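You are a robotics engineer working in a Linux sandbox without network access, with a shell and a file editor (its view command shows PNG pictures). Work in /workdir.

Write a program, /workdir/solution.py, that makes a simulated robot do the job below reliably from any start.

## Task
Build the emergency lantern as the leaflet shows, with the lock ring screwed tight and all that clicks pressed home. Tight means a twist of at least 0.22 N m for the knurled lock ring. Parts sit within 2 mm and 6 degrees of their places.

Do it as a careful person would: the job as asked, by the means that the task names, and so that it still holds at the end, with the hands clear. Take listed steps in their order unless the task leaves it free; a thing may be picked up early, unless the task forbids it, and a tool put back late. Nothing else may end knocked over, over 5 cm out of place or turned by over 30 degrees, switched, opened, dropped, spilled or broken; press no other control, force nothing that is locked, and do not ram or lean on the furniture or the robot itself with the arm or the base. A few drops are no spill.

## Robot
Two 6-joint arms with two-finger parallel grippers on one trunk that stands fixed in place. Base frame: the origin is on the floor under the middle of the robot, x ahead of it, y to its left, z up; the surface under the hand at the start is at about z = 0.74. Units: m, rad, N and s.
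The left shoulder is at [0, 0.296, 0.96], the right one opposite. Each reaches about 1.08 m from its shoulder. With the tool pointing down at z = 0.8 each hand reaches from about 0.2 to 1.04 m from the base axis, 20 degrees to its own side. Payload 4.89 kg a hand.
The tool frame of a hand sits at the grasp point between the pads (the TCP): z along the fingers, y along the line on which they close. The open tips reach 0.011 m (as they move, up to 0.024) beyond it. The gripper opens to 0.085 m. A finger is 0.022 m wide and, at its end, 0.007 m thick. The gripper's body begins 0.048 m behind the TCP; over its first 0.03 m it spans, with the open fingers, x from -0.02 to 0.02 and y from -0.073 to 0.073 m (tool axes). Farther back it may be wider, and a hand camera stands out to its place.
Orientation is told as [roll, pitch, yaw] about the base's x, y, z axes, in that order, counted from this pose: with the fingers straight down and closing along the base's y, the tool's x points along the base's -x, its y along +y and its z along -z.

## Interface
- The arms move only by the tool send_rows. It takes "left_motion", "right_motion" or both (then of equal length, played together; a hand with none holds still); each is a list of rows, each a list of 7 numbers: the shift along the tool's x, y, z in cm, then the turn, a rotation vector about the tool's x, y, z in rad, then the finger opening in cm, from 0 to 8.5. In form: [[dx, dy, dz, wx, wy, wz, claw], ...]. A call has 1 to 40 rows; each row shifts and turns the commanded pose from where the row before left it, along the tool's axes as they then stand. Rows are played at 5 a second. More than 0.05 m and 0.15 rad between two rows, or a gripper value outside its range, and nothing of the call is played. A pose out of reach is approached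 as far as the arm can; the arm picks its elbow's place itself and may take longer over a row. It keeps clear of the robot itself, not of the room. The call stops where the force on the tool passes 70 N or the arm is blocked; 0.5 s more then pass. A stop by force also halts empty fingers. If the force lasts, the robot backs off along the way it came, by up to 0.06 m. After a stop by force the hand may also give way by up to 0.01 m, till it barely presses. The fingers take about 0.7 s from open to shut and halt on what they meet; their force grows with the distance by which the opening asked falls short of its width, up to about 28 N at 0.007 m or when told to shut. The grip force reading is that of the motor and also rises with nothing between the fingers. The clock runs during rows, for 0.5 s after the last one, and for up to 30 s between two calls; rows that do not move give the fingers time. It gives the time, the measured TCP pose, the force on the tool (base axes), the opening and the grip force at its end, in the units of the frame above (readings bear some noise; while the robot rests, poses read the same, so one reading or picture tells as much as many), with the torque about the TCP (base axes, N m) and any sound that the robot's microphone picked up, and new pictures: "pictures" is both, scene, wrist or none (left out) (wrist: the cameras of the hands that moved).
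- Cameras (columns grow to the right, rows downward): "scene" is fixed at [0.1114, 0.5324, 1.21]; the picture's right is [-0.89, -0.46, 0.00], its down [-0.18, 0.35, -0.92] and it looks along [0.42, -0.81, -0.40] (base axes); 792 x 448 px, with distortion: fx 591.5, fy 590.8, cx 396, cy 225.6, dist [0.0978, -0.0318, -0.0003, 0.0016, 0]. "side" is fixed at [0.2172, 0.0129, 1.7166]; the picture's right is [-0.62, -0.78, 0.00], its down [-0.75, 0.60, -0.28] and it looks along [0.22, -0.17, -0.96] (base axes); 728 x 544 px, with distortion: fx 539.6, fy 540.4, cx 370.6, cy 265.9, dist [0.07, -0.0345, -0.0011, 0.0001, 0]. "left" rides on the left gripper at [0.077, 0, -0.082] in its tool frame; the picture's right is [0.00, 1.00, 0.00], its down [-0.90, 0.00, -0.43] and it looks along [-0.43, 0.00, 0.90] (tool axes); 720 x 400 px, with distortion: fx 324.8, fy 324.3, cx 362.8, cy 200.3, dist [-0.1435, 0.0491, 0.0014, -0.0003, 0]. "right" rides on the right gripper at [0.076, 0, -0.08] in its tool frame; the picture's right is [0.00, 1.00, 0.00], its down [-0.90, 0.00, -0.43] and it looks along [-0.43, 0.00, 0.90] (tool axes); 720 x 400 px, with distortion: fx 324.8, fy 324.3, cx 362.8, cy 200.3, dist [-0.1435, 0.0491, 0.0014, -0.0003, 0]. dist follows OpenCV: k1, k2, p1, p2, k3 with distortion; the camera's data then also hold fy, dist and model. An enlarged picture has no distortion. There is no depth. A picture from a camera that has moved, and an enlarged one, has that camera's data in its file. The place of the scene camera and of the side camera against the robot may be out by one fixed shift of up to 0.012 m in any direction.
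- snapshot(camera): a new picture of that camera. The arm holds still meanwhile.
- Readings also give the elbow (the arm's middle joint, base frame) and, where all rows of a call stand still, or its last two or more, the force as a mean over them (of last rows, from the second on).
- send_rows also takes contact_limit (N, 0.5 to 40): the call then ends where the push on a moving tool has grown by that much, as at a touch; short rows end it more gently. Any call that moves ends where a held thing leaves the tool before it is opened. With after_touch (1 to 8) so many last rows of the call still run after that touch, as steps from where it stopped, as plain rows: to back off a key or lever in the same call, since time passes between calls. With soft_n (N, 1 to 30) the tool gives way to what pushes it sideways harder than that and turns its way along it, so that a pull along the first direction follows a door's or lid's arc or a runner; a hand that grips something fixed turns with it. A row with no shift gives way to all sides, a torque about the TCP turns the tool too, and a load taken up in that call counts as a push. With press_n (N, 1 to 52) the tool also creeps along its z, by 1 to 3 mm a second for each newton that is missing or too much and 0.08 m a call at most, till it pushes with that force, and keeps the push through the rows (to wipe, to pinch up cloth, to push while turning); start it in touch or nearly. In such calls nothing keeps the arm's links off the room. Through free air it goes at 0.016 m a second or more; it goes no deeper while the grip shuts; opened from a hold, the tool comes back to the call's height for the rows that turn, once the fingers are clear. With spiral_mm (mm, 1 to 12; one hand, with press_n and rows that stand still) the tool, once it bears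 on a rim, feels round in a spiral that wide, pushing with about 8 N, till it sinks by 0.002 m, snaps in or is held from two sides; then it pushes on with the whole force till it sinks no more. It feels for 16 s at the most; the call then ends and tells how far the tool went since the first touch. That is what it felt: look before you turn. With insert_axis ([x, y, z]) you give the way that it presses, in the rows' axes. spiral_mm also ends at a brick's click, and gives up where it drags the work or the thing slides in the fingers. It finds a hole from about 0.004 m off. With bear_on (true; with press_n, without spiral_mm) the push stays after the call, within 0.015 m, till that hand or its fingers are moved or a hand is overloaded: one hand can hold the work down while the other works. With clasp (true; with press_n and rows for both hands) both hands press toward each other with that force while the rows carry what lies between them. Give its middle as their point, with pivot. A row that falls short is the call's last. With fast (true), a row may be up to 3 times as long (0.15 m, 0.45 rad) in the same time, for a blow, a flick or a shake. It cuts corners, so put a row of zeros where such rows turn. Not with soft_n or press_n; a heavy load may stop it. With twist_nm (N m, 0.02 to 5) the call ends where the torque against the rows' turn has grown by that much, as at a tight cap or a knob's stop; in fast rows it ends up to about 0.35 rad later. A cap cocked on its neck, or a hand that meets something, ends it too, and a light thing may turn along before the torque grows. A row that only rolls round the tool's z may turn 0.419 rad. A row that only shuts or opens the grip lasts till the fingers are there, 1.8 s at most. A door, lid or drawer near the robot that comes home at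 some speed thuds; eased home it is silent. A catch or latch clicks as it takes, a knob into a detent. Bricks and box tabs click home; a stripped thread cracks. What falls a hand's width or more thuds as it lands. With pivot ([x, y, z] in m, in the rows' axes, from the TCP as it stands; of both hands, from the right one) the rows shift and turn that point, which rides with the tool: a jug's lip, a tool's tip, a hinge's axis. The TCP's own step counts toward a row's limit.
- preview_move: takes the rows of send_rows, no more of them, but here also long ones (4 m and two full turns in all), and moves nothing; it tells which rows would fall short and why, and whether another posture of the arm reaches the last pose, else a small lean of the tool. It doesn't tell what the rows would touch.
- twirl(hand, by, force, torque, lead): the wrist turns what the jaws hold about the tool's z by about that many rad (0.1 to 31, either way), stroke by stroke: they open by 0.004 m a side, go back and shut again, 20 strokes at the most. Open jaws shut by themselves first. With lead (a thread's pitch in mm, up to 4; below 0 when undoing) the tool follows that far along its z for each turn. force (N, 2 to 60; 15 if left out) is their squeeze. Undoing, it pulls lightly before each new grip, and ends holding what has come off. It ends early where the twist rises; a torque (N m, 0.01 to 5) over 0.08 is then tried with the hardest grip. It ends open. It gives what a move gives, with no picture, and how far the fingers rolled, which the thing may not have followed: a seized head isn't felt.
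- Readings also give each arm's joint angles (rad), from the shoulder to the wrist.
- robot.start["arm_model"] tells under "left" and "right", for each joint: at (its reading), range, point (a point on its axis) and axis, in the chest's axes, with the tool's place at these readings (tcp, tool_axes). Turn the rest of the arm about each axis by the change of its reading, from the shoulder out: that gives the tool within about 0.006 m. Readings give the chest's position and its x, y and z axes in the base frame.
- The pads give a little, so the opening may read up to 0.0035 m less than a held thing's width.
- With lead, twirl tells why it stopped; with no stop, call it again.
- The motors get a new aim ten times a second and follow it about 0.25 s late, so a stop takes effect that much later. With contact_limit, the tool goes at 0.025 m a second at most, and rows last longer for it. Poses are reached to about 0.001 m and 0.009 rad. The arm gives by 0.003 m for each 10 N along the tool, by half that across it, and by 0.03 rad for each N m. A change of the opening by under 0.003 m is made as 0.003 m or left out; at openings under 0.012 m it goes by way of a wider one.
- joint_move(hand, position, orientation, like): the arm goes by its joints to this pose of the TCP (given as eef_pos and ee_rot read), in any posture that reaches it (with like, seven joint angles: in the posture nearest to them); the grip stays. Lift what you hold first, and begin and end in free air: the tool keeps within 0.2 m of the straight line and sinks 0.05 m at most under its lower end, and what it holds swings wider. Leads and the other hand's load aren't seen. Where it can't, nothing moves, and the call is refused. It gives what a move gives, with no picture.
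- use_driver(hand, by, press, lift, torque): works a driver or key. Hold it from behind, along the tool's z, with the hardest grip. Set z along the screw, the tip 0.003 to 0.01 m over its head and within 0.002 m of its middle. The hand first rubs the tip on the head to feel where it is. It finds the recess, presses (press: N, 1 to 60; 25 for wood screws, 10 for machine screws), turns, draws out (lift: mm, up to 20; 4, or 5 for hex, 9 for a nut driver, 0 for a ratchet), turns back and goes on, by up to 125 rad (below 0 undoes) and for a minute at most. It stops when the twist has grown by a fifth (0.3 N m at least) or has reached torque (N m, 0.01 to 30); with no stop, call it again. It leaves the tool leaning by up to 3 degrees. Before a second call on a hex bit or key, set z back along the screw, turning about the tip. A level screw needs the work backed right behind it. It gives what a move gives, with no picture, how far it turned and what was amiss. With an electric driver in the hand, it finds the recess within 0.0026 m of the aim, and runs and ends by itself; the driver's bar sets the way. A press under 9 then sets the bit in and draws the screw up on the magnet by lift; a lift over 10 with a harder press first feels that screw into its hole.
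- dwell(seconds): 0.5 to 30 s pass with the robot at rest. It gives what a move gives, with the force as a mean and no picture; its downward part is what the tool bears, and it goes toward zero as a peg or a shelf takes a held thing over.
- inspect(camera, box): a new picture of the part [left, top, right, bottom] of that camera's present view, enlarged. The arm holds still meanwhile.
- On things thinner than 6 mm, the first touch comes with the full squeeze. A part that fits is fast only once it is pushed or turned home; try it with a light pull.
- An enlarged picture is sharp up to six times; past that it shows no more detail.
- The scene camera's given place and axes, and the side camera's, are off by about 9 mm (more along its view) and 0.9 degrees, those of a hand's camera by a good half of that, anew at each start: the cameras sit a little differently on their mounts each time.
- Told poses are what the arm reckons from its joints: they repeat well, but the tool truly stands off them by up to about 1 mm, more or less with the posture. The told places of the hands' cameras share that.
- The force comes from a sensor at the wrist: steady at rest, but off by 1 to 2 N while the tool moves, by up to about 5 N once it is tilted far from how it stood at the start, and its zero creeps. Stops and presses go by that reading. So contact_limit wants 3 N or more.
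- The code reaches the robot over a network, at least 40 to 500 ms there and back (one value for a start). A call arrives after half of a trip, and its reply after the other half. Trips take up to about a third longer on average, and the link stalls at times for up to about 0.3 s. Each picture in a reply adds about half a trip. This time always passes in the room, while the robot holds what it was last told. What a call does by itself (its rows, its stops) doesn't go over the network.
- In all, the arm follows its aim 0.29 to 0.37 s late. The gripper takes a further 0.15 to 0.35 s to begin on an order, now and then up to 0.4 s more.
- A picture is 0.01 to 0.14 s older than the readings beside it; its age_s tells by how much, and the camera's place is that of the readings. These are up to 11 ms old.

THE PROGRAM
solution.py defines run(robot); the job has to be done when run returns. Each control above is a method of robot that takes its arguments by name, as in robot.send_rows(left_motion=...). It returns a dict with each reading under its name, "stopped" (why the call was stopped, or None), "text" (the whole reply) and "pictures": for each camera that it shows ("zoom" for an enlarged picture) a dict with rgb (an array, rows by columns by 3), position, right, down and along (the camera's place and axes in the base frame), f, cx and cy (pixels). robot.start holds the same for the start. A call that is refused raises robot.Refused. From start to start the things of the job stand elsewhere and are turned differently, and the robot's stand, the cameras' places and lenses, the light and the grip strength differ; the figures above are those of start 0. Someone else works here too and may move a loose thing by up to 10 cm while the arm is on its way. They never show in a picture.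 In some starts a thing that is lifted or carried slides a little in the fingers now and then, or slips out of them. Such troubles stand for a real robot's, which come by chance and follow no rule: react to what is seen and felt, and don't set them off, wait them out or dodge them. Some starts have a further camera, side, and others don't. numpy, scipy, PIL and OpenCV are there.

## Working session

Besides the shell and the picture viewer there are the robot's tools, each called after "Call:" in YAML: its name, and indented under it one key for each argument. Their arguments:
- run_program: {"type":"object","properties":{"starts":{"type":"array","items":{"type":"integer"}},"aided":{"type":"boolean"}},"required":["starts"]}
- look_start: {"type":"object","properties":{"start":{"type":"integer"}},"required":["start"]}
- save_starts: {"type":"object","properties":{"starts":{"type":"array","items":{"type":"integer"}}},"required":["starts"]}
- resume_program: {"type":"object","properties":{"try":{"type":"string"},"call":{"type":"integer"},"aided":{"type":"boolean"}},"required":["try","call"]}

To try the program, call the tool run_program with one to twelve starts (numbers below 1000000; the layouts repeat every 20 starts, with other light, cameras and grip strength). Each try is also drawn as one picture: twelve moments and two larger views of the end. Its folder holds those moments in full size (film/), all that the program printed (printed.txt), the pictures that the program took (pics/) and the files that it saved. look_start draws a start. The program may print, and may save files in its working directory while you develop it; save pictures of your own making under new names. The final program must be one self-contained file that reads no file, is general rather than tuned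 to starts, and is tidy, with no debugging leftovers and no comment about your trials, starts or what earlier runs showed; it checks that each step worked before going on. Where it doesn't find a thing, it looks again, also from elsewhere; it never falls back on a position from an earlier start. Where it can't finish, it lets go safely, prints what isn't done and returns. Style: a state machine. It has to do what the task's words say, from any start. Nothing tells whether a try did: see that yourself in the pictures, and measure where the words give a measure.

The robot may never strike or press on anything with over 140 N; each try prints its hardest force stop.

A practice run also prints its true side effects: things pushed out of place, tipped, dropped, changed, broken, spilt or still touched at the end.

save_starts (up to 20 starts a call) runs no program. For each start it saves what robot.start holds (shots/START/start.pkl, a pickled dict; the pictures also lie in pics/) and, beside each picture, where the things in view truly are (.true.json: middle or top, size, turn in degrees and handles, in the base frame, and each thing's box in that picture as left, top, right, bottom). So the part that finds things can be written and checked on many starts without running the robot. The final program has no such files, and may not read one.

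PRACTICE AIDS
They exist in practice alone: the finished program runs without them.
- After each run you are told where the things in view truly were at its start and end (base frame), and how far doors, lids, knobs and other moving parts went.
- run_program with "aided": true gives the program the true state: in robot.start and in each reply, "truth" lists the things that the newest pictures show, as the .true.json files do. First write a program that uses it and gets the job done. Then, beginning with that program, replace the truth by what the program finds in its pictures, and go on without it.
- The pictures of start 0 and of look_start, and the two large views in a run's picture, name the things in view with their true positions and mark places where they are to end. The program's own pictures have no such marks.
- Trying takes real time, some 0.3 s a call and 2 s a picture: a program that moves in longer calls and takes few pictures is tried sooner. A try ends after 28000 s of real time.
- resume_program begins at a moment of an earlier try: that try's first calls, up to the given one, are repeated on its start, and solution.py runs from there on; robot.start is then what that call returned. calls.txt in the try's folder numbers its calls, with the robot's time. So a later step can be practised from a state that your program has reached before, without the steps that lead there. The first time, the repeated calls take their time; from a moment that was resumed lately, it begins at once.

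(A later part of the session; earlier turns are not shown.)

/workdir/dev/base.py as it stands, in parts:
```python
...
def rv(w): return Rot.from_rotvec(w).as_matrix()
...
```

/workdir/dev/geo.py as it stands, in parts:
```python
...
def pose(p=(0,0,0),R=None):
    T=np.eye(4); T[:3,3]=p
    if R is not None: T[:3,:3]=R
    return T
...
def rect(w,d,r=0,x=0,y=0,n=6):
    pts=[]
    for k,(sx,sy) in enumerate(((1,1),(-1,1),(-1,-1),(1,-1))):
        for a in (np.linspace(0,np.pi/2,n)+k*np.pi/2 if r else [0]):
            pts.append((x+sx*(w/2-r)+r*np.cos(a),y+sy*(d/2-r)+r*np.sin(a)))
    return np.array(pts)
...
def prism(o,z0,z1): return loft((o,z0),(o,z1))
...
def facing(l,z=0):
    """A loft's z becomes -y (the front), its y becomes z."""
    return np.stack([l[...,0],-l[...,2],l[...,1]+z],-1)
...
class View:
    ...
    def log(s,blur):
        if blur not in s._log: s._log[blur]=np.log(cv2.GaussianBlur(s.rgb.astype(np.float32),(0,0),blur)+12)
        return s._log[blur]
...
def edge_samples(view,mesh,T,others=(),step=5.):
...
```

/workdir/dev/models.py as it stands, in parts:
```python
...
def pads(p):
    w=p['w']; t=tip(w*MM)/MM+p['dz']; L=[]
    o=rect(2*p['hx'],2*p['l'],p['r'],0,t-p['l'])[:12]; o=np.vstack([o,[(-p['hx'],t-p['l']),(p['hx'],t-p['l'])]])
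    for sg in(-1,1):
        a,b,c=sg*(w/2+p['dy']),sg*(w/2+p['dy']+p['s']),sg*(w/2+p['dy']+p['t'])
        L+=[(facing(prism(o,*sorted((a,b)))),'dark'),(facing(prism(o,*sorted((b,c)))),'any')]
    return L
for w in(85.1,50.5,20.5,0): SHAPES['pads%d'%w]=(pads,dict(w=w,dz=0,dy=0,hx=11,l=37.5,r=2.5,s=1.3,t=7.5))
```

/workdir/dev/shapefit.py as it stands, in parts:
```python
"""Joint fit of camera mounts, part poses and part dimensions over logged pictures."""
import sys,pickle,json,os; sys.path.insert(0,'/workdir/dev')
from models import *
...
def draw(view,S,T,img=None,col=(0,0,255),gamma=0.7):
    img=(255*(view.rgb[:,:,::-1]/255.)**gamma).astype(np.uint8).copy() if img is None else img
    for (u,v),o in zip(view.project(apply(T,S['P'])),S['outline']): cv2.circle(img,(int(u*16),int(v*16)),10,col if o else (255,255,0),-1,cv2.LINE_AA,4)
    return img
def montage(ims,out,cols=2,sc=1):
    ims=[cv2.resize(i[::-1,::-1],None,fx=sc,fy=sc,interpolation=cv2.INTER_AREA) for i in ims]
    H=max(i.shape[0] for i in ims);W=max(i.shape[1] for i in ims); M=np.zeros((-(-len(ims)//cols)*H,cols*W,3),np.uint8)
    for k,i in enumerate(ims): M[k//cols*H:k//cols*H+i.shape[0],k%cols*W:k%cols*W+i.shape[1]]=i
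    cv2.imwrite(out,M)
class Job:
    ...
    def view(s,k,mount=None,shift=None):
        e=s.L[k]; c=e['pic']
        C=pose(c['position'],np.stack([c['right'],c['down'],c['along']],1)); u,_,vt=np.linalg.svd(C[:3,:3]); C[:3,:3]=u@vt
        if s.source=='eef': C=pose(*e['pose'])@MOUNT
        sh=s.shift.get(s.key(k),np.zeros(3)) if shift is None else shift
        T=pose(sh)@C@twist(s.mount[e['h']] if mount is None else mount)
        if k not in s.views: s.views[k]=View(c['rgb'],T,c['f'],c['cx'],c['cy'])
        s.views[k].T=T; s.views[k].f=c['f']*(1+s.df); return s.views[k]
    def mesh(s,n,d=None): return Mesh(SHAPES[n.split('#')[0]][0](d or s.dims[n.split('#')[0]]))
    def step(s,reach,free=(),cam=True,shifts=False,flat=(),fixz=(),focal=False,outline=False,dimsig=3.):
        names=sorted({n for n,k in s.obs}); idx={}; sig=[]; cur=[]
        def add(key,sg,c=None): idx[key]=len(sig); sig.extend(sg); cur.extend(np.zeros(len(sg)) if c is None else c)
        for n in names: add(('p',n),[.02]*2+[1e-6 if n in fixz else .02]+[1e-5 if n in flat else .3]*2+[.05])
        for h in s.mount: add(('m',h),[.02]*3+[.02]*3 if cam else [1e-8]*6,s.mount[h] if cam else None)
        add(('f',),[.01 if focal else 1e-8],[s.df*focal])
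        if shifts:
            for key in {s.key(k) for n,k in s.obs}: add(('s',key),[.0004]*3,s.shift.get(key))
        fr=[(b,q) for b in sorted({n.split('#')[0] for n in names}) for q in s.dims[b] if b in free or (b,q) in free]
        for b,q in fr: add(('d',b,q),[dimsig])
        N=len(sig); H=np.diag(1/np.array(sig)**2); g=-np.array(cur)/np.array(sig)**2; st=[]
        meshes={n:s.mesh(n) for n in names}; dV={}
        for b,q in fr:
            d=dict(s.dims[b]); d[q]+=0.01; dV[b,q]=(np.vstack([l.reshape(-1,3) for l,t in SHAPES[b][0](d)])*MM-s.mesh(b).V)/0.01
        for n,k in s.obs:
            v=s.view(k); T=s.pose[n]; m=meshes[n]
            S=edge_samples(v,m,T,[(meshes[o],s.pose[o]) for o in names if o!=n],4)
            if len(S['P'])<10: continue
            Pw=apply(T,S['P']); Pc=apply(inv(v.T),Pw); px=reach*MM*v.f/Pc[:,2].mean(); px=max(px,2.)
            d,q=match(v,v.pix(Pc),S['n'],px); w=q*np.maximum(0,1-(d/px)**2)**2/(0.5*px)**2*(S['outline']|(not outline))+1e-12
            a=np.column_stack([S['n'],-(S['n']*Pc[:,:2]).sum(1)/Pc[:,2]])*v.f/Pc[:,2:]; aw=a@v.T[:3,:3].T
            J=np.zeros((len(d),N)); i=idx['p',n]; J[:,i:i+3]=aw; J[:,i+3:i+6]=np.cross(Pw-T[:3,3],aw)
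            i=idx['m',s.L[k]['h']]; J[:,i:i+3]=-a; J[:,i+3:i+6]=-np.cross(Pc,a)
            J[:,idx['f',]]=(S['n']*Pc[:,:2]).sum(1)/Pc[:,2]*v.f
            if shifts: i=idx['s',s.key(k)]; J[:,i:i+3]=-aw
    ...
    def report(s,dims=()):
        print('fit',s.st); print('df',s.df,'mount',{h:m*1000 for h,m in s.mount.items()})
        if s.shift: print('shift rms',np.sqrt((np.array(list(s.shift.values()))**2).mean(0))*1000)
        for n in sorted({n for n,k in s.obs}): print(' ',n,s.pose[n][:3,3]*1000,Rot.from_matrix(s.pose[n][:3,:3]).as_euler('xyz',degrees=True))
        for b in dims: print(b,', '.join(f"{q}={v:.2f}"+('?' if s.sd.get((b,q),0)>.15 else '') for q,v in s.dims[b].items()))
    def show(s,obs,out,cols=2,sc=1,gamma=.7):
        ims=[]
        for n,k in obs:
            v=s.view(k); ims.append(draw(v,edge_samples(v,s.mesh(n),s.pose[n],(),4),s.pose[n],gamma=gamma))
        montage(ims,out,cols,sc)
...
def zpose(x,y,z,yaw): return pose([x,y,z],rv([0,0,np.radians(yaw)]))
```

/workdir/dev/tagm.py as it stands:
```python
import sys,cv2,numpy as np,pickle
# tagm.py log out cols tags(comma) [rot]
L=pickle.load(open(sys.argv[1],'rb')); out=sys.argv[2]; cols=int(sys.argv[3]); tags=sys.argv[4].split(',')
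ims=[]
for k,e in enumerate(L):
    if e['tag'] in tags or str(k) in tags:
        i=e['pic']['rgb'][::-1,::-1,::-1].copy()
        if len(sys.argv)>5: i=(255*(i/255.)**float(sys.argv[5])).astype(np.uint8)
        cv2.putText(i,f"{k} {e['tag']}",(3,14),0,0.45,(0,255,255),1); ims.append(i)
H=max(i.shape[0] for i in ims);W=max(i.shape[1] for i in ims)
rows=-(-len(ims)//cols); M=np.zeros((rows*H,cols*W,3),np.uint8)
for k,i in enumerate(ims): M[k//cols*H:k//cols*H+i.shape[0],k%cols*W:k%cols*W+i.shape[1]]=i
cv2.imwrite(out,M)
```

View /tmp/a.png

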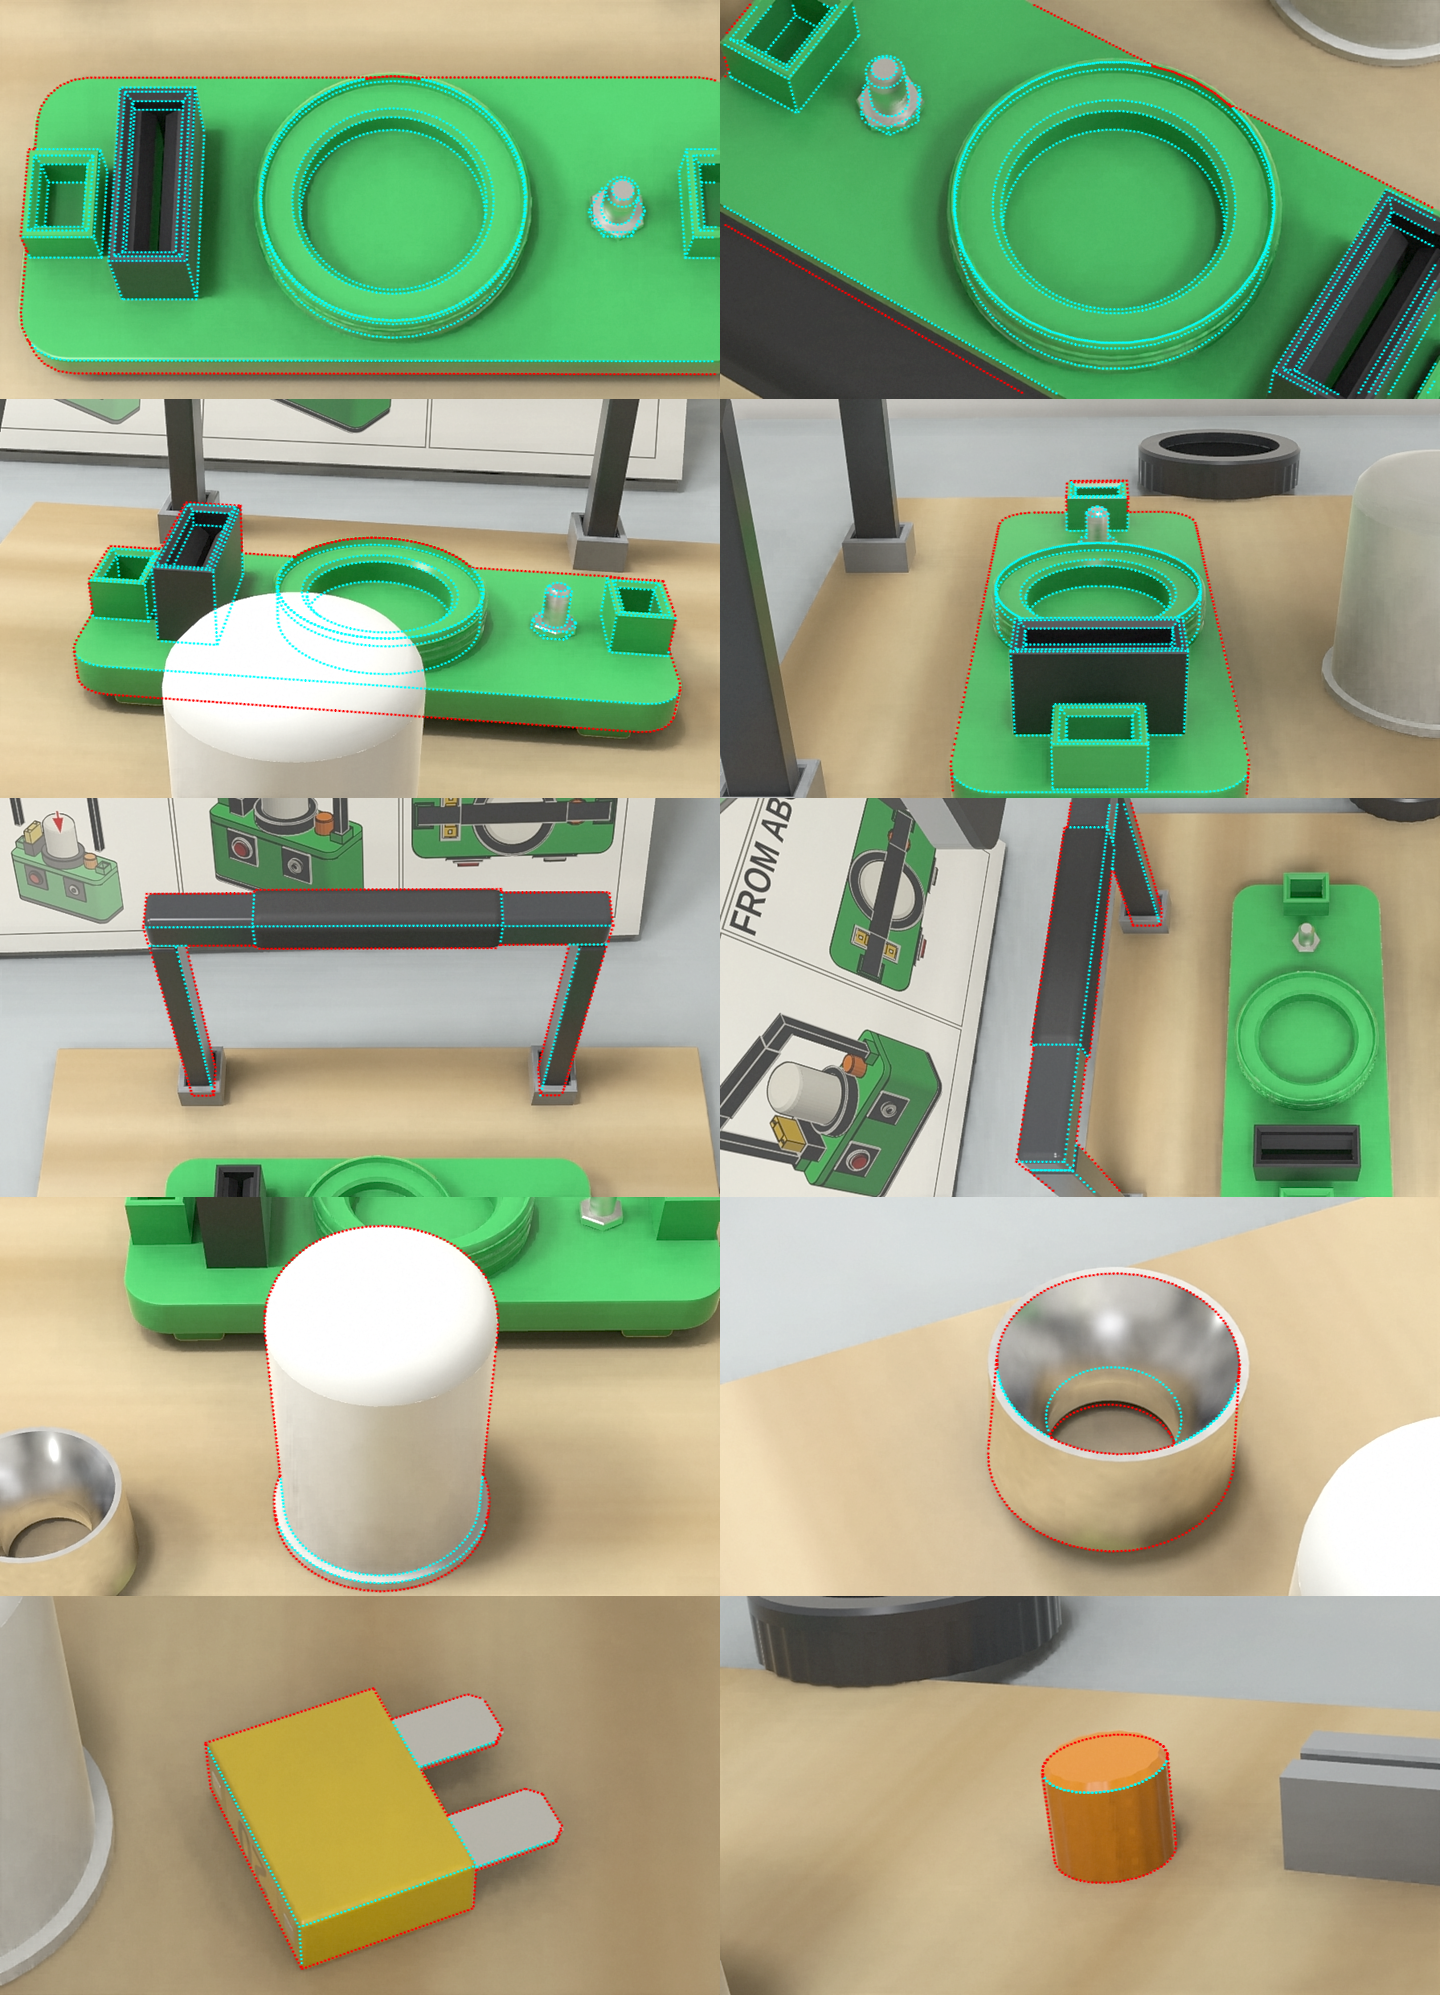

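```bash
cd /workdir; python - <<'E'
s=open('dev/shapefit.py').read()
s=s.replace("for n in names: add(('p',n),[.02]*2+","for n in names: add(('p',n),[1e-8]*6 if n.startswith('pads') else [.02]*2+")
s=s.replace("[(meshes[o],s.pose[o]) for o in names if o!=n]","[(meshes[o],s.pose[o]) for o in names if o!=n and not o.startswith('pads')]")
open('dev/shapefit.py','w').write(s)
s=open('dev/models.py').read()
s=s.replace('''    o=rect(2*p['hx'],2*p['l'],p['r'],0,t-p['l'])[:12]; o=np.vstack([o,[(-p['hx'],t-p['l']),(p['hx'],t-p['l'])]])
    for sg in(-1,1):
        a,b,c=sg*(w/2+p['dy']),sg*(w/2+p['dy']+p['s']),sg*(w/2+p['dy']+p['t'])
        L+=[(facing(prism(o,*sorted((a,b)))),'dark'),(facing(prism(o,*sorted((b,c)))),'any')]
''','''    o=rect(2*p['hx'],2*p['l'],p['r'],0,t-p['l'])[:12]; o=np.vstack([o,[(-p['hx'],t-p['l']),(p['hx'],t-p['l'])]])
    for sg in(-1,1):
        a,b,c=sg*(w/2+p['dy']),sg*(w/2+p['dy']+p['s']),sg*(w/2+p['dy']+p['t'])
        L+=[(facing(prism(o,*sorted((a,b)))),'dark'),(facing(prism(o,*sorted((b,c)))),'any')]
    for l,_ in L: l[...,1]+=np.sign(l[...,1])*(t-l[...,2])*p['lean']/37.5
''').replace("s=1.3,t=7.5)","s=1.3,t=7.5,lean=0)")
open('dev/models.py','w').write(s)
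E
cat > /tmp/f7.py <<'E'
import sys; sys.path.insert(0,'/workdir/dev')
from shapefit import *
L=pickle.load(open('/workdir/runs/005_start3/log.pkl','rb')); tag=lambda t:[k for k,e in enumerate(L) if e['tag']==t]
M=dict(left=pickle.load(open('/tmp/j5.pkl','rb'))[0]['left'],right=pickle.load(open('/tmp/j6.pkl','rb'))[0]['right'])
print(M)
ims=[]
for h,k0 in(('left',4),('right',30)):
  for n,ks in(('pads85',(0,1,2)),('pads50',(3,)),('pads20',(4,))):
    J=Job(L,'eef'); J.mount={k:v.copy() for k,v in M.items()}
    J.pose[n]=pose(*L[k0+ks[0]]['pose']); J.obs=[(n,k0+k) for k in ks]
    fr=[(n,q) for q in J.dims[n] if q!='w']
    for r in(1,1,1,.7,.7,.5,.5,.3,.3,.3): J.step(r,cam=False,free=fr,dimsig=.3)
    print(h,L[k0+ks[0]]['w'],n,', '.join(f"{q}={v:.2f}" for q,v in J.dims[n].items()),J.st)
    if n=='pads85':
        for k in ks[:2]: v=J.view(k0+k); ims.append(draw(v,edge_samples(v,J.mesh(n),J.pose[n],(),6),J.pose[n],gamma=.55))
        for r in(.5,.5,.3,.3,.3): J.step(r)
        print('  dmount',(J.mount[h]-M[h])*1000)
montage(ims,'/tmp/a.png')
E
time python /tmp/f7.py
```

```text
{'left': array([ 0.01, -0.  , -0.01,  0.  , -0.01,  0.  ]), 'right': array([0.  , 0.  , 0.  , 0.  , 0.01, 0.  ])}
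left 0.0851 pads85 w=85.10, dz=-0.56, dy=0.45, hx=10.99, l=35.65, r=4.69, s=1.51, t=6.67, lean=-0.02 [('pads85', 4, 0.29, 0.8), ('pads85', 5, 0.4, 0.73), ('pads85', 6, 0.34, 0.78)]
  dmount [ 0.18  0.16 -0.1   1.03 -0.26  2.3 ]
left 0.0505 pads50 w=50.50, dz=-0.28, dy=0.14, hx=10.98, l=37.67, r=4.48, s=1.48, t=6.65, lean=0.00 [('pads50', 7, 0.29, 0.9)]
left 0.0205 pads20 w=20.50, dz=-0.66, dy=0.07, hx=10.94, l=37.27, r=4.17, s=1.46, t=6.64, lean=-0.00 [('pads20', 8, 0.28, 0.88)]
right 0.0851 pads85 w=85.10, dz=-0.01, dy=0.52, hx=11.07, l=37.80, r=2.92, s=1.53, t=6.66, lean=-0.03 [('pads85', 30, 0.4, 0.89), ('pads85', 31, 0.35, 0.92), ('pads85', 32, 0.34, 0.93)]
  dmount [ 0.08  0.04 -0.01  0.46 -0.15  0.39]
right 0.0505 pads50 w=50.50, dz=0.02, dy=0.16, hx=11.09, l=37.63, r=4.42, s=1.51, t=6.67, lean=-0.02 [('pads50', 33, 0.54, 0.89)]
right 0.0205 pads20 w=20.50, dz=-0.58, dy=0.02, hx=11.05, l=37.03, r=3.69, s=1.51, t=6.66, lean=0.00 [('pads20', 34, 0.57, 0.88)]
real	0m1.972s
user	0m1.987s
sys	0m0.129s
```

View /tmp/a.png

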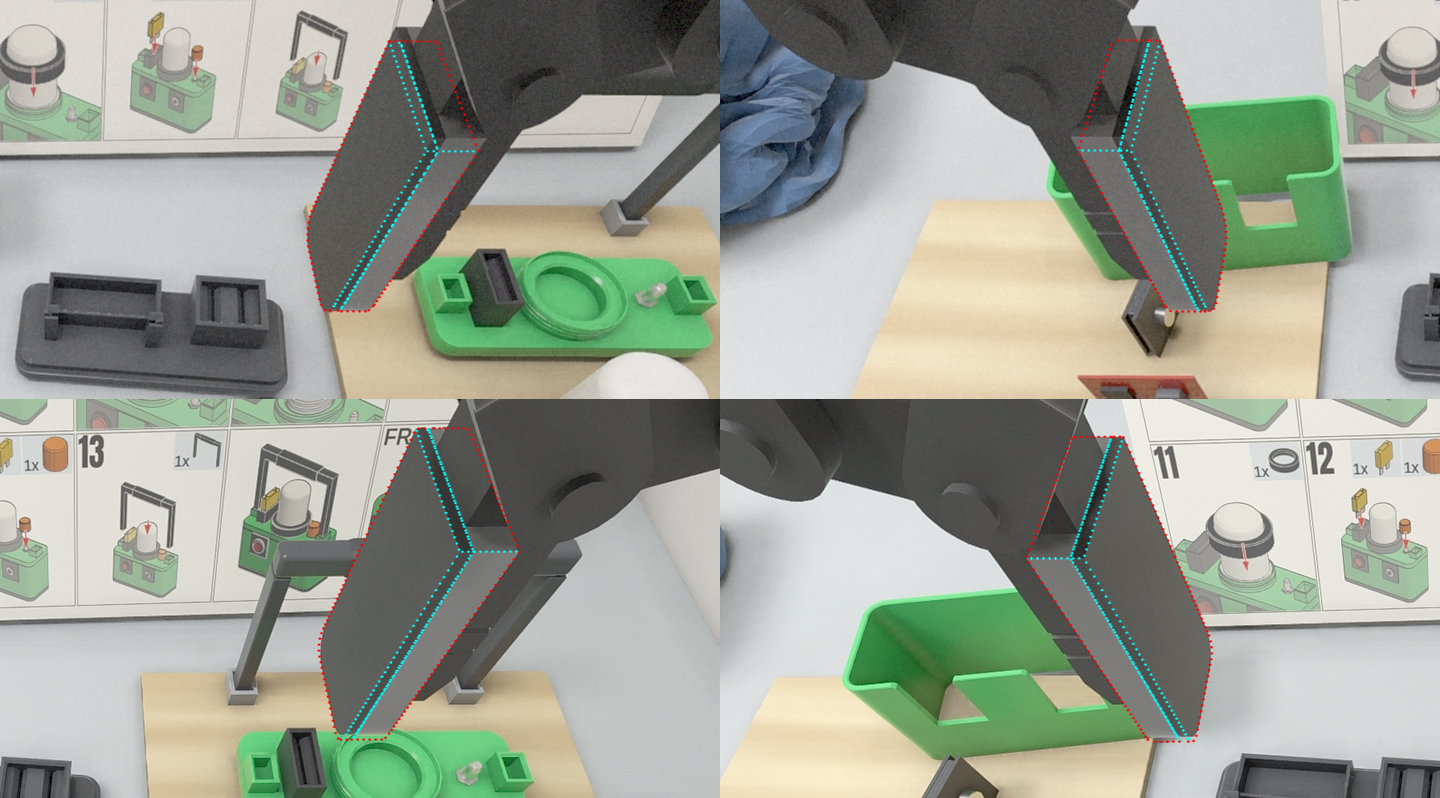

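```bash
cd /workdir; python dev/tagm.py runs/004_start0/log.pkl /tmp/b.png 4 card,jack,rocker,relay 0.6; python - <<'E'
import cv2
i=cv2.imread('/tmp/b.png'); print(i.shape); cv2.imwrite('/tmp/b.png',cv2.resize(i,None,fx=.6,fy=.6,interpolation=cv2.INTER_AREA))
E
```

```text
(1596, 2880, 3)
```

View /tmp/b.png

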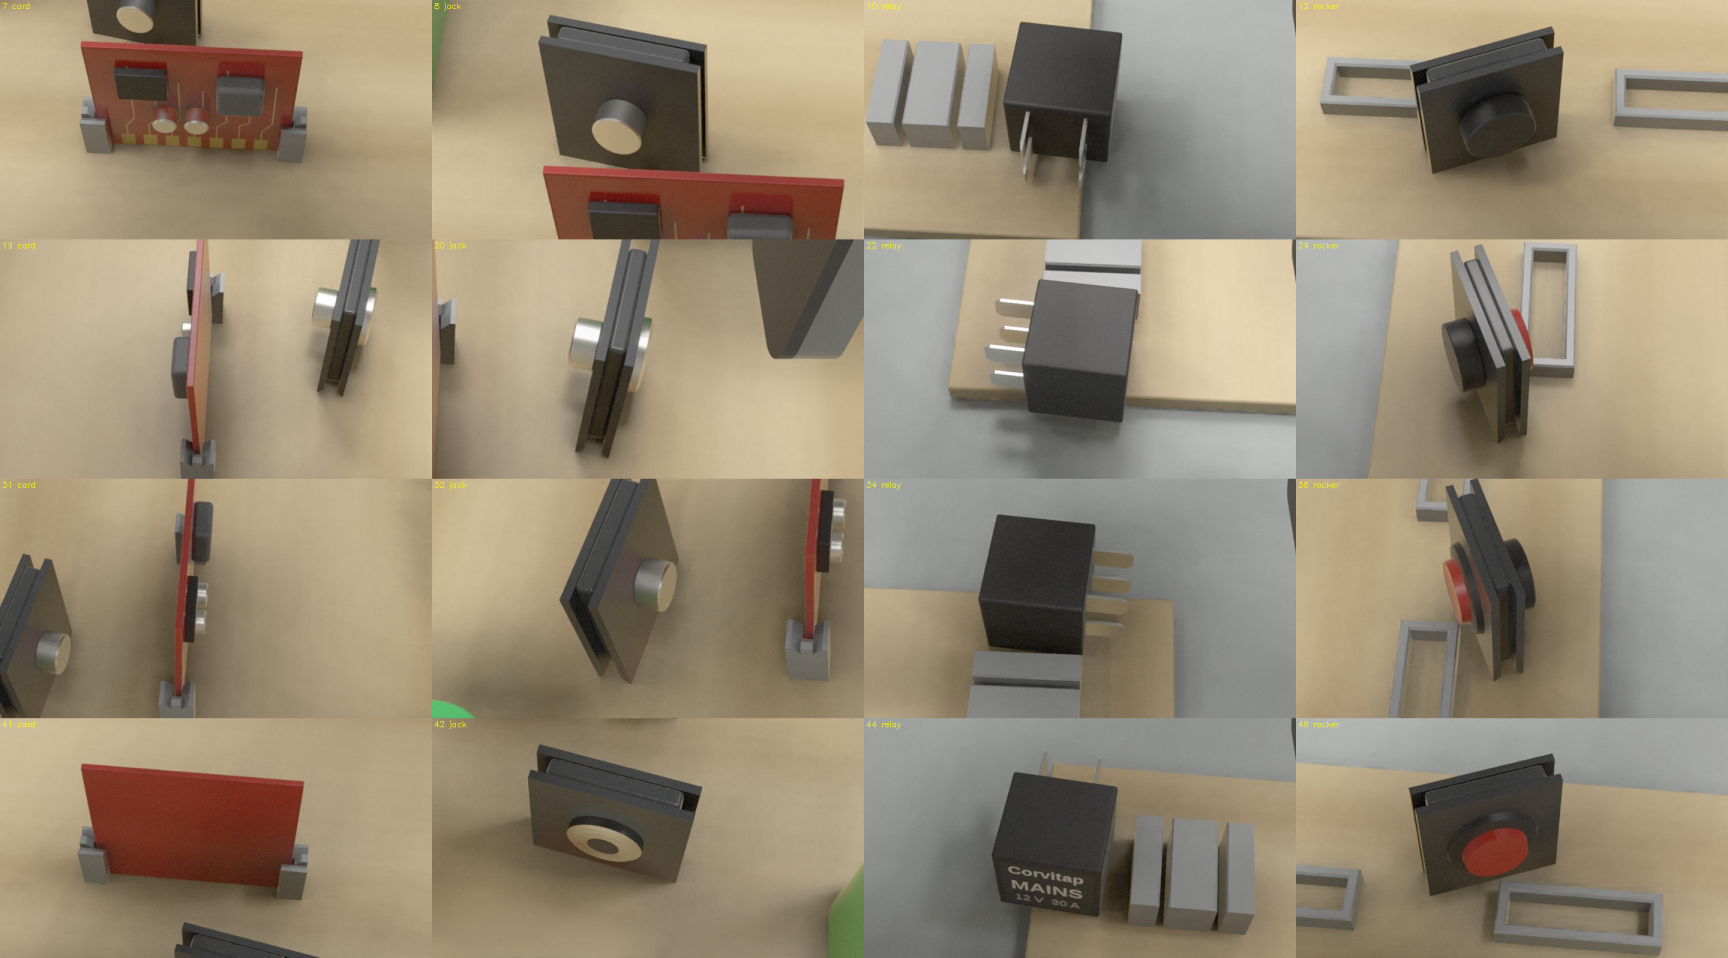

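```bash
cd /workdir; cat > /tmp/f8.py <<'E'
import sys; sys.path.insert(0,'/workdir/dev')
from shapefit import *
L=pickle.load(open('/workdir/runs/004_start0/log.pkl','rb')); tag=lambda t:[k for k,e in enumerate(L) if e['tag']==t]
J=Job(L); J.mount,J.pose,_,_=pickle.load(open('/tmp/j2.pkl','rb'))
J.dims['chassis']=pickle.load(open('/tmp/j5.pkl','rb'))[2]['chassis']; D6=pickle.load(open('/tmp/j6.pkl','rb'))[2]
for n in('deck','dome','handle'): J.dims[n]=D6[n]
J.pose['dome']=zpose(.416,-.402,.746,0)
J.obs=[(n,k) for n in('chassis','shell','diode','dome') for k in tag(n)]+[('deck',57),('deck',82),('deck',85)]
J.pose['deck'][2,3]=.751
A=('chassis','shell','deck','diode','dome')
for r in(3,3,2,2,1.5,1.5,1,1): J.step(r,flat=A,fixz=A,shifts=True)
for r in(1.5,1.5,1,1,.7,.7,.5,.5): J.step(r,flat=A,fixz=A,shifts=True,free=('shell','diode'),dimsig=.3)
J.report(('shell','diode'))
J.pose['card']=zpose(.5145,-.017,.746,-93); J.pose['jack']=zpose(.5535,-.002,.746,76); J.pose['rocker']=zpose(.4215,.076,.746,109)
R=rv([0,0,np.radians(83)])@rv([np.pi/2,0,0]); J.pose['relay']=pose(np.array([.42,-.076,.758])-R@[0,0,.007],R)
R=rv(np.radians([9,0,0])); J.pose['ring']=pose(np.array([.505,-.533,.751])-R@[0,0,.0065],R)
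B=('card','jack','rocker','relay','ring')
J.obs=[(n,k) for n in B for k in tag(n)]
J.dims['card'].update(aw=12,ah=9,ax=-12,az=31,ax_=0); J.dims['card'].pop('ax_')
J.dims['rocker'].update(g=3.4,t=1.4,z=17,bl=5,fl=1.5,kl=3); J.dims['jack'].update(g=3.4,t=1.4,z=17,bl=6,fl=2.4)
for r in(3,3,2,2,1.5,1.5): J.step(r,cam=False,flat=('jack','rocker','relay'),fixz=('card','jack','rocker','relay'),outline=True)
J.report()
for r in(2,2,2,1.5,1.5,1.5,1,1,1,.7,.7,.5,.5): J.step(r,cam=False,flat=('jack','rocker','relay'),fixz=('card','jack','rocker','relay'),free=B,dimsig=.3)
J.report(B)
pickle.dump((J.mount,J.pose,J.dims,J.shift),open('/tmp/j8.pkl','wb'))
J.show([('card',7),('card',19),('jack',8),('jack',20),('jack',42),('rocker',24),('rocker',46),('relay',10),('relay',22),('ring',58),('ring',83),('diode',tag('diode')[0])],'/tmp/a.png',cols=3,gamma=.6,sc=.85)
E
time python /tmp/f8.py
```

```text
fit [('chassis', 5, 0.5, 0.82), ('chassis', 17, 0.51, 0.86), ('chassis', 29, 0.52, 0.75), ('chassis', 51, 0.45, 0.82), ('chassis', 62, 0.42, 0.92), ('chassis', 68, 0.46, 0.82), ('chassis', 76, 0.5, 0.78), ('shell', 14, 0.37, 0.96), ('shell', 26, 0.47, 0.91), ('shell', 38, 0.37, 0.93), ('shell', 48, 0.38, 0.89), ('diode', 53, 0.73, 0.81), ('diode', 64, 0.82, 0.74), ('diode', 70, 0.69, 0.75), ('diode', 78, 0.75, 0.74), ('dome', 55, 0.48, 0.74), ('dome', 66, 0.39, 0.93), ('dome', 72, 0.46, 0.82), ('dome', 80, 0.45, 0.94), ('deck', 57, 0.45, 0.81), ('deck', 82, 0.5, 0.78), ('deck', 85, 0.53, 0.78)]
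df -5.390554435503344e-13 mount {'left': array([-3.16, -2.61, -9.73,  6.28, -6.89,  5.1 ]), 'right': array([  1.77,  -1.48, -17.13,  -2.7 ,   0.2 ,   7.65])}
shift rms [0.29 0.34 0.38]
  chassis [ 570.29 -200.91  740.  ] [  0.     0.   -88.53]
  deck [ 559.49 -406.33  751.  ] [  0.     0.   -90.67]
  diode [ 386.49 -310.12  746.  ] [ 0.   -0.    1.42]
  dome [ 414.6  -402.01  746.  ] [-0.   -0.    0.49]
  shell [628.17  69.88 746.  ] [ -0.    0.  177.7]
shell w=138.41, d=58.06, r=9.78, t=2.90, h=57.54, x1=-30.14, x2=30.19, sw=26.38, sz=27.41, ch=1.28
diode r=17.13, h=18.00, br=9.10, bh=24.01, bc=1.18, yr=5.53
fit [('card', 7, 2.21, 0.46), ('card', 19, 3.04, 0.07), ('card', 31, 3.12, 0.19), ('card', 41, 1.86, 0.49), ('jack', 8, 3.26, 0.31), ('jack', 20, 3.47, 0.29), ('jack', 32, 3.24, 0.11), ('jack', 42, 4.29, 0.11), ('rocker', 12, 2.78, 0.11), ('rocker', 24, 3.4, 0.17), ('rocker', 36, 3.35, 0.11), ('rocker', 46, 2.78, 0.15), ('relay', 10, 2.62, 0.29), ('relay', 22, 2.22, 0.09), ('relay', 34, 2.59, 0.23), ('relay', 44, 2.56, 0.18), ('ring', 58, 1.62, 0.37), ('ring', 83, 1.7, 0.35)]
df -2.0160094248361198e-12 mount {'left': array([-3.16, -2.61, -9.73,  6.28, -6.89,  5.1 ]), 'right': array([  1.77,  -1.48, -17.13,  -2.7 ,   0.2 ,   7.65])}
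shift rms [0.29 0.34 0.38]
  card [516.   -16.97 746.  ] [  1.47   0.   -93.34]
  jack [553.63  -2.79 746.  ] [-0.   -0.   76.46]
  relay [413.6  -74.99 758.  ] [90.   -0.   82.15]
  ring [ 502.72 -531.6   744.19] [ 7.15 -0.91  1.86]
  rocker [421.87  75.32 746.  ] [ -0.     0.   109.21]
fit [('card', 7, 0.96, 0.43), ('card', 19, 1.11, 0.35), ('card', 31, 0.99, 0.53), ('card', 41, 1.03, 0.44), ('jack', 8, 1.19, 0.46), ('jack', 20, 0.82, 0.81), ('jack', 32, 1.15, 0.23), ('jack', 42, 1.04, 0.44), ('rocker', 12, 1.06, 0.54), ('rocker', 24, 1.12, 0.36), ('rocker', 36, 1.27, 0.31), ('rocker', 46, 1.09, 0.42), ('relay', 10, 1.14, 0.4), ('relay', 22, 0.81, 0.55), ('relay', 34, 0.89, 0.57), ('relay', 44, 1.11, 0.33), ('ring', 58, 0.56, 0.6), ('ring', 83, 0.62, 0.68)]
df -3.0909542886796718e-12 mount {'left': array([-3.16, -2.61, -9.73,  6.28, -6.89,  5.1 ]), 'right': array([  1.77,  -1.48, -17.13,  -2.7 ,   0.2 ,   7.65])}
shift rms [0.29 0.34 0.38]
  card [516.4  -17.41 746.  ] [  2.85  -0.14 -93.19]
  jack [553.77  -2.56 746.  ] [-0.   -0.   75.68]
  relay [413.31 -74.7  758.  ] [90.    0.   81.91]
  ring [ 502.65 -531.82  743.83] [ 8.67 -0.24  1.29]
  rocker [422.15  75.4  746.  ] [ -0.    -0.   106.78]
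card w=50.31, t=0.31, h=42.08, aw=11.83, ah=10.13, at=2.13, ax=-13.06, az=29.46, bw=11.39, bh=11.14?, bt=4.56, bx=10.79, bz=28.48, cr=3.19, ct=4.25, c1=-8.03, c2=0.11, cz=15.99
jack w=30.72, h=30.70, g=3.72, t=1.74, cw=24.91, ct=3.71, c0=1.90?, c1=32.09, z=15.85, br=5.20, bl=4.56, fr=6.43, fl=2.11, kr=1.17?, kl=-0.18?
rocker w=31.60, h=32.35, g=3.48, t=1.74, cw=25.86, ct=4.49?, c0=3.40?, c1=31.34, z=16.14, br=7.99, bl=4.94, fr=10.52, fl=0.42, kr=8.54, kl=3.10
relay w=27.67, d=23.47, h=26.70, pt=1.06, pw=5.98, px=7.56, py=6.05, pl=12.08
ring r=29.12, h=11.88, c=-0.01, tr=22.66, t=-1.91, ir=26.49
real	0m16.423s
user	0m31.559s
sys	0m0.487s
```

View /tmp/a.png

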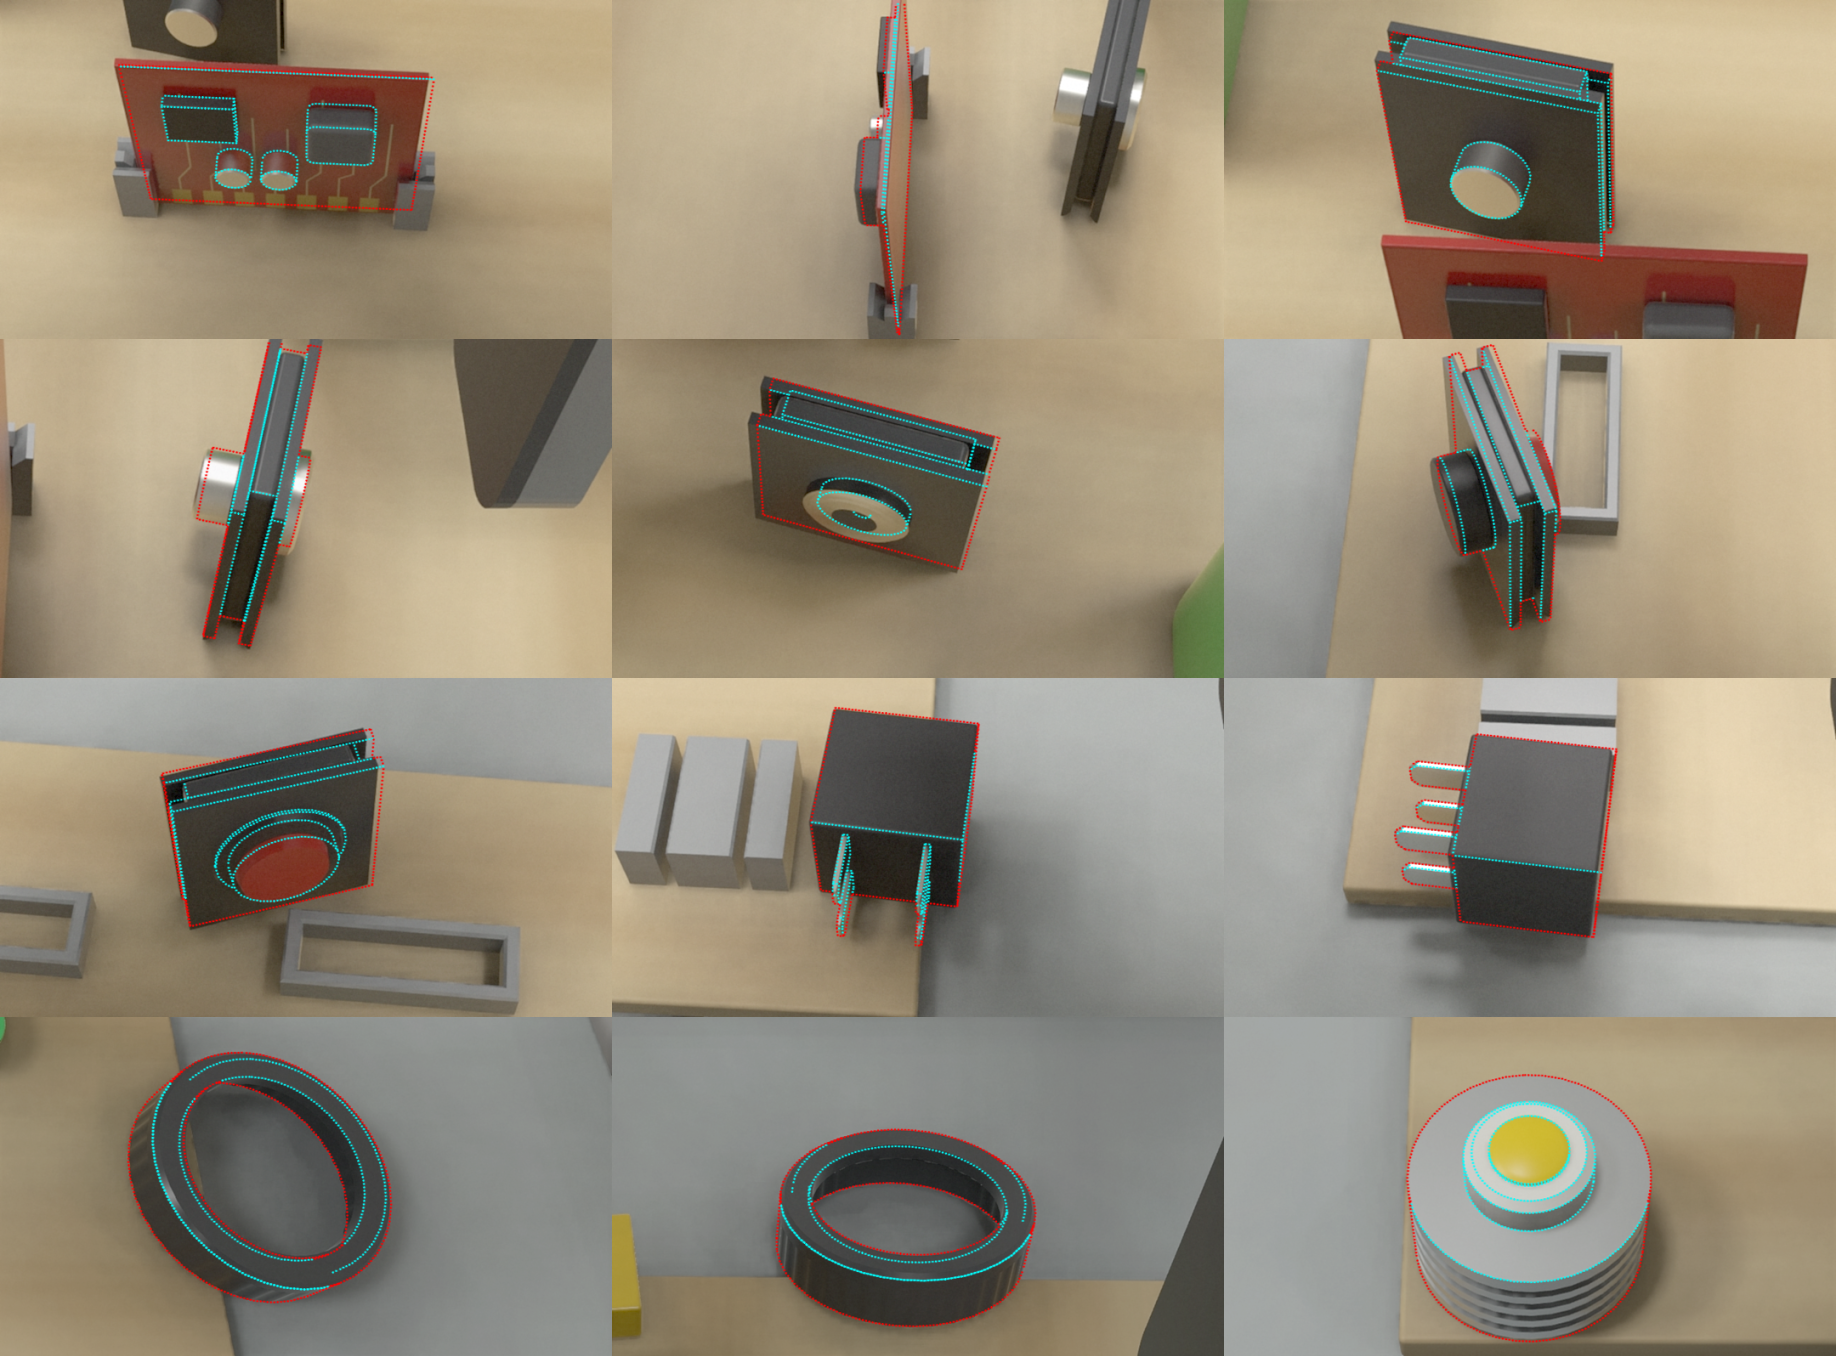

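```bash
cd /workdir; cat > /tmp/f9.py <<'E'
import sys; sys.path.insert(0,'/workdir/dev')
from shapefit import *
L=pickle.load(open('/workdir/runs/004_start0/log.pkl','rb')); tag=lambda t:[k for k,e in enumerate(L) if e['tag']==t]
J=Job(L); J.mount,J.pose,J.dims,_=pickle.load(open('/tmp/j8.pkl','rb')); J.key=lambda k:k
J.dims['card']=dict(w=50,t=1.6,h=42,aw=12,ah=10,at=2,ax=-13,az=30,bw=11,bh=11,bt=4.4,bx=11,bz=29,cr=3,ct=4,c1=-8,c2=0,cz=16)
J.dims['jack']=dict(w=31,h=32,g=3.6,t=1.6,cw=25.5,ct=3.6,c0=2,c1=31.8,z=16.5,br=5.3,bl=5.5,fr=7.5,fl=2,kr=3,kl=.02)
J.dims['rocker']=dict(w=31,h=32,g=3.6,t=1.6,cw=25.5,ct=3.6,c0=2,c1=31.8,z=16.5,br=8,bl=5.5,fr=10.5,fl=1.5,kr=7.7,kl=3)
J.dims['relay']=dict(w=28,d=24,h=26,pt=.8,pw=6.3,px=7.6,py=6,pl=12)
J.dims['ring']=dict(r=29,h=13,c=.8,tr=22.5,t=2,ir=26)
J.pose['rocker']=zpose(.422,.0754,.746,109); J.pose['card']=pose([.5155,-.017,.746],rv([0,0,np.radians(-93)])@rv([np.radians(2),0,0]))
B=('card','jack','rocker','relay','ring')
J.obs=[(n,k) for n in B for k in tag(n)]
import shapefit
for r in(3,3,2,2,2,1.5,1.5,1,1): J.step(r,cam=False,flat=('jack','rocker','relay'),fixz=('card','jack','rocker','relay'),shifts=True,outline=r>1.6)
J.report()
for r in(1,1,1,1,.7,.7,.5,.5,.5): J.step(r,cam=False,flat=('jack','rocker','relay'),fixz=('card','jack','rocker','relay'),free=B,dimsig=.15,shifts=True)
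J.report(B)
pickle.dump((J.mount,J.pose,J.dims,J.shift),open('/tmp/j9.pkl','wb'))
J.show([('card',7),('card',19),('jack',8),('jack',20),('jack',42),('rocker',24),('rocker',46),('rocker',36),('ring',58)],'/tmp/a.png',cols=3,gamma=.6,sc=.85)
E
sed -i "s/add(('s',key),\[.0004\]\*3/add(('s',key),[.0008]*3/" dev/shapefit.py; time python /tmp/f9.py
```

```text
fit [('card', 7, 1.64, 0.49), ('card', 19, 1.21, 0.58), ('card', 31, 2.06, 0.26), ('card', 41, 0.52, 0.9), ('jack', 8, 1.71, 0.39), ('jack', 20, 1.43, 0.59), ('jack', 32, 1.46, 0.62), ('jack', 42, 1.91, 0.47), ('rocker', 12, 1.26, 0.6), ('rocker', 24, 1.53, 0.51), ('rocker', 36, 1.62, 0.49), ('rocker', 46, 1.53, 0.37), ('relay', 10, 1.38, 0.51), ('relay', 22, 1.45, 0.46), ('relay', 34, 1.74, 0.46), ('relay', 44, 0.87, 0.84), ('ring', 58, 1.36, 0.47), ('ring', 83, 1.44, 0.48)]
df 2.8230496352607005e-13 mount {'left': array([-3.16, -2.61, -9.73,  6.28, -6.89,  5.1 ]), 'right': array([  1.77,  -1.48, -17.13,  -2.7 ,   0.2 ,   7.65])}
shift rms [0.46 0.44 0.71]
  card [516.17 -17.37 746.  ] [  2.1   -0.08 -93.23]
  jack [554.12  -3.05 746.  ] [-0.   -0.   75.74]
  relay [413.6  -74.89 758.  ] [90.   -0.   82.22]
  ring [ 502.73 -532.26  742.78] [ 8.5  -0.17 -0.91]
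  rocker [422.22  75.39 746.  ] [ -0.     0.   108.63]
fit [('card', 7, 0.59, 0.81), ('card', 19, 0.71, 0.88), ('card', 31, 0.69, 0.83), ('card', 41, 0.26, 0.91), ('jack', 8, 0.68, 0.85), ('jack', 20, 0.75, 0.84), ('jack', 32, 0.58, 0.88), ('jack', 42, 0.72, 0.86), ('rocker', 12, 0.75, 0.84), ('rocker', 24, 0.58, 0.89), ('rocker', 36, 0.68, 0.84), ('rocker', 46, 0.72, 0.69), ('relay', 10, 0.69, 0.78), ('relay', 22, 0.52, 0.88), ('relay', 34, 0.48, 0.85), ('relay', 44, 0.57, 0.77), ('ring', 58, 0.48, 0.76), ('ring', 83, 0.45, 0.81)]
df 4.07649463702862e-14 mount {'left': array([-3.16, -2.61, -9.73,  6.28, -6.89,  5.1 ]), 'right': array([  1.77,  -1.48, -17.13,  -2.7 ,   0.2 ,   7.65])}
shift rms [0.36 0.33 0.32]
  card [516.18 -16.78 746.  ] [  2.09   0.1  -93.42]
  jack [554.21  -3.05 746.  ] [-0.   -0.   75.68]
  relay [413.05 -74.94 758.  ] [90.   -0.   82.04]
  ring [ 502.69 -531.5   743.87] [ 8.97  0.1  -1.45]
  rocker [422.29  75.33 746.  ] [ -0.    -0.   108.62]
card w=50.14, t=1.53, h=42.20, aw=11.81, ah=9.76, at=2.28, ax=-12.11, az=30.06, bw=11.35, bh=10.37, bt=4.54, bx=11.57, bz=28.41, cr=3.15, ct=4.19, c1=-7.06, c2=1.02, cz=16.74
jack w=31.13, h=32.14, g=3.53, t=1.87, cw=25.07, ct=3.47, c0=2.16, c1=31.96, z=15.91, br=5.09, bl=5.21, fr=7.72, fl=2.01, kr=3.15, kl=0.55
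rocker w=31.02, h=32.11, g=3.51, t=1.88, cw=25.24, ct=3.47, c0=2.51, c1=31.98, z=16.00, br=7.98, bl=5.35, fr=10.42, fl=1.68, kr=7.25, kl=2.50
relay w=27.79, d=23.45, h=26.81, pt=1.06, pw=6.24, px=7.57, py=6.07, pl=11.19
ring r=29.16, h=12.79, c=1.03, tr=21.82, t=0.78, ir=26.48
real	0m5.664s
user	0m10.312s
sys	0m0.260s
```

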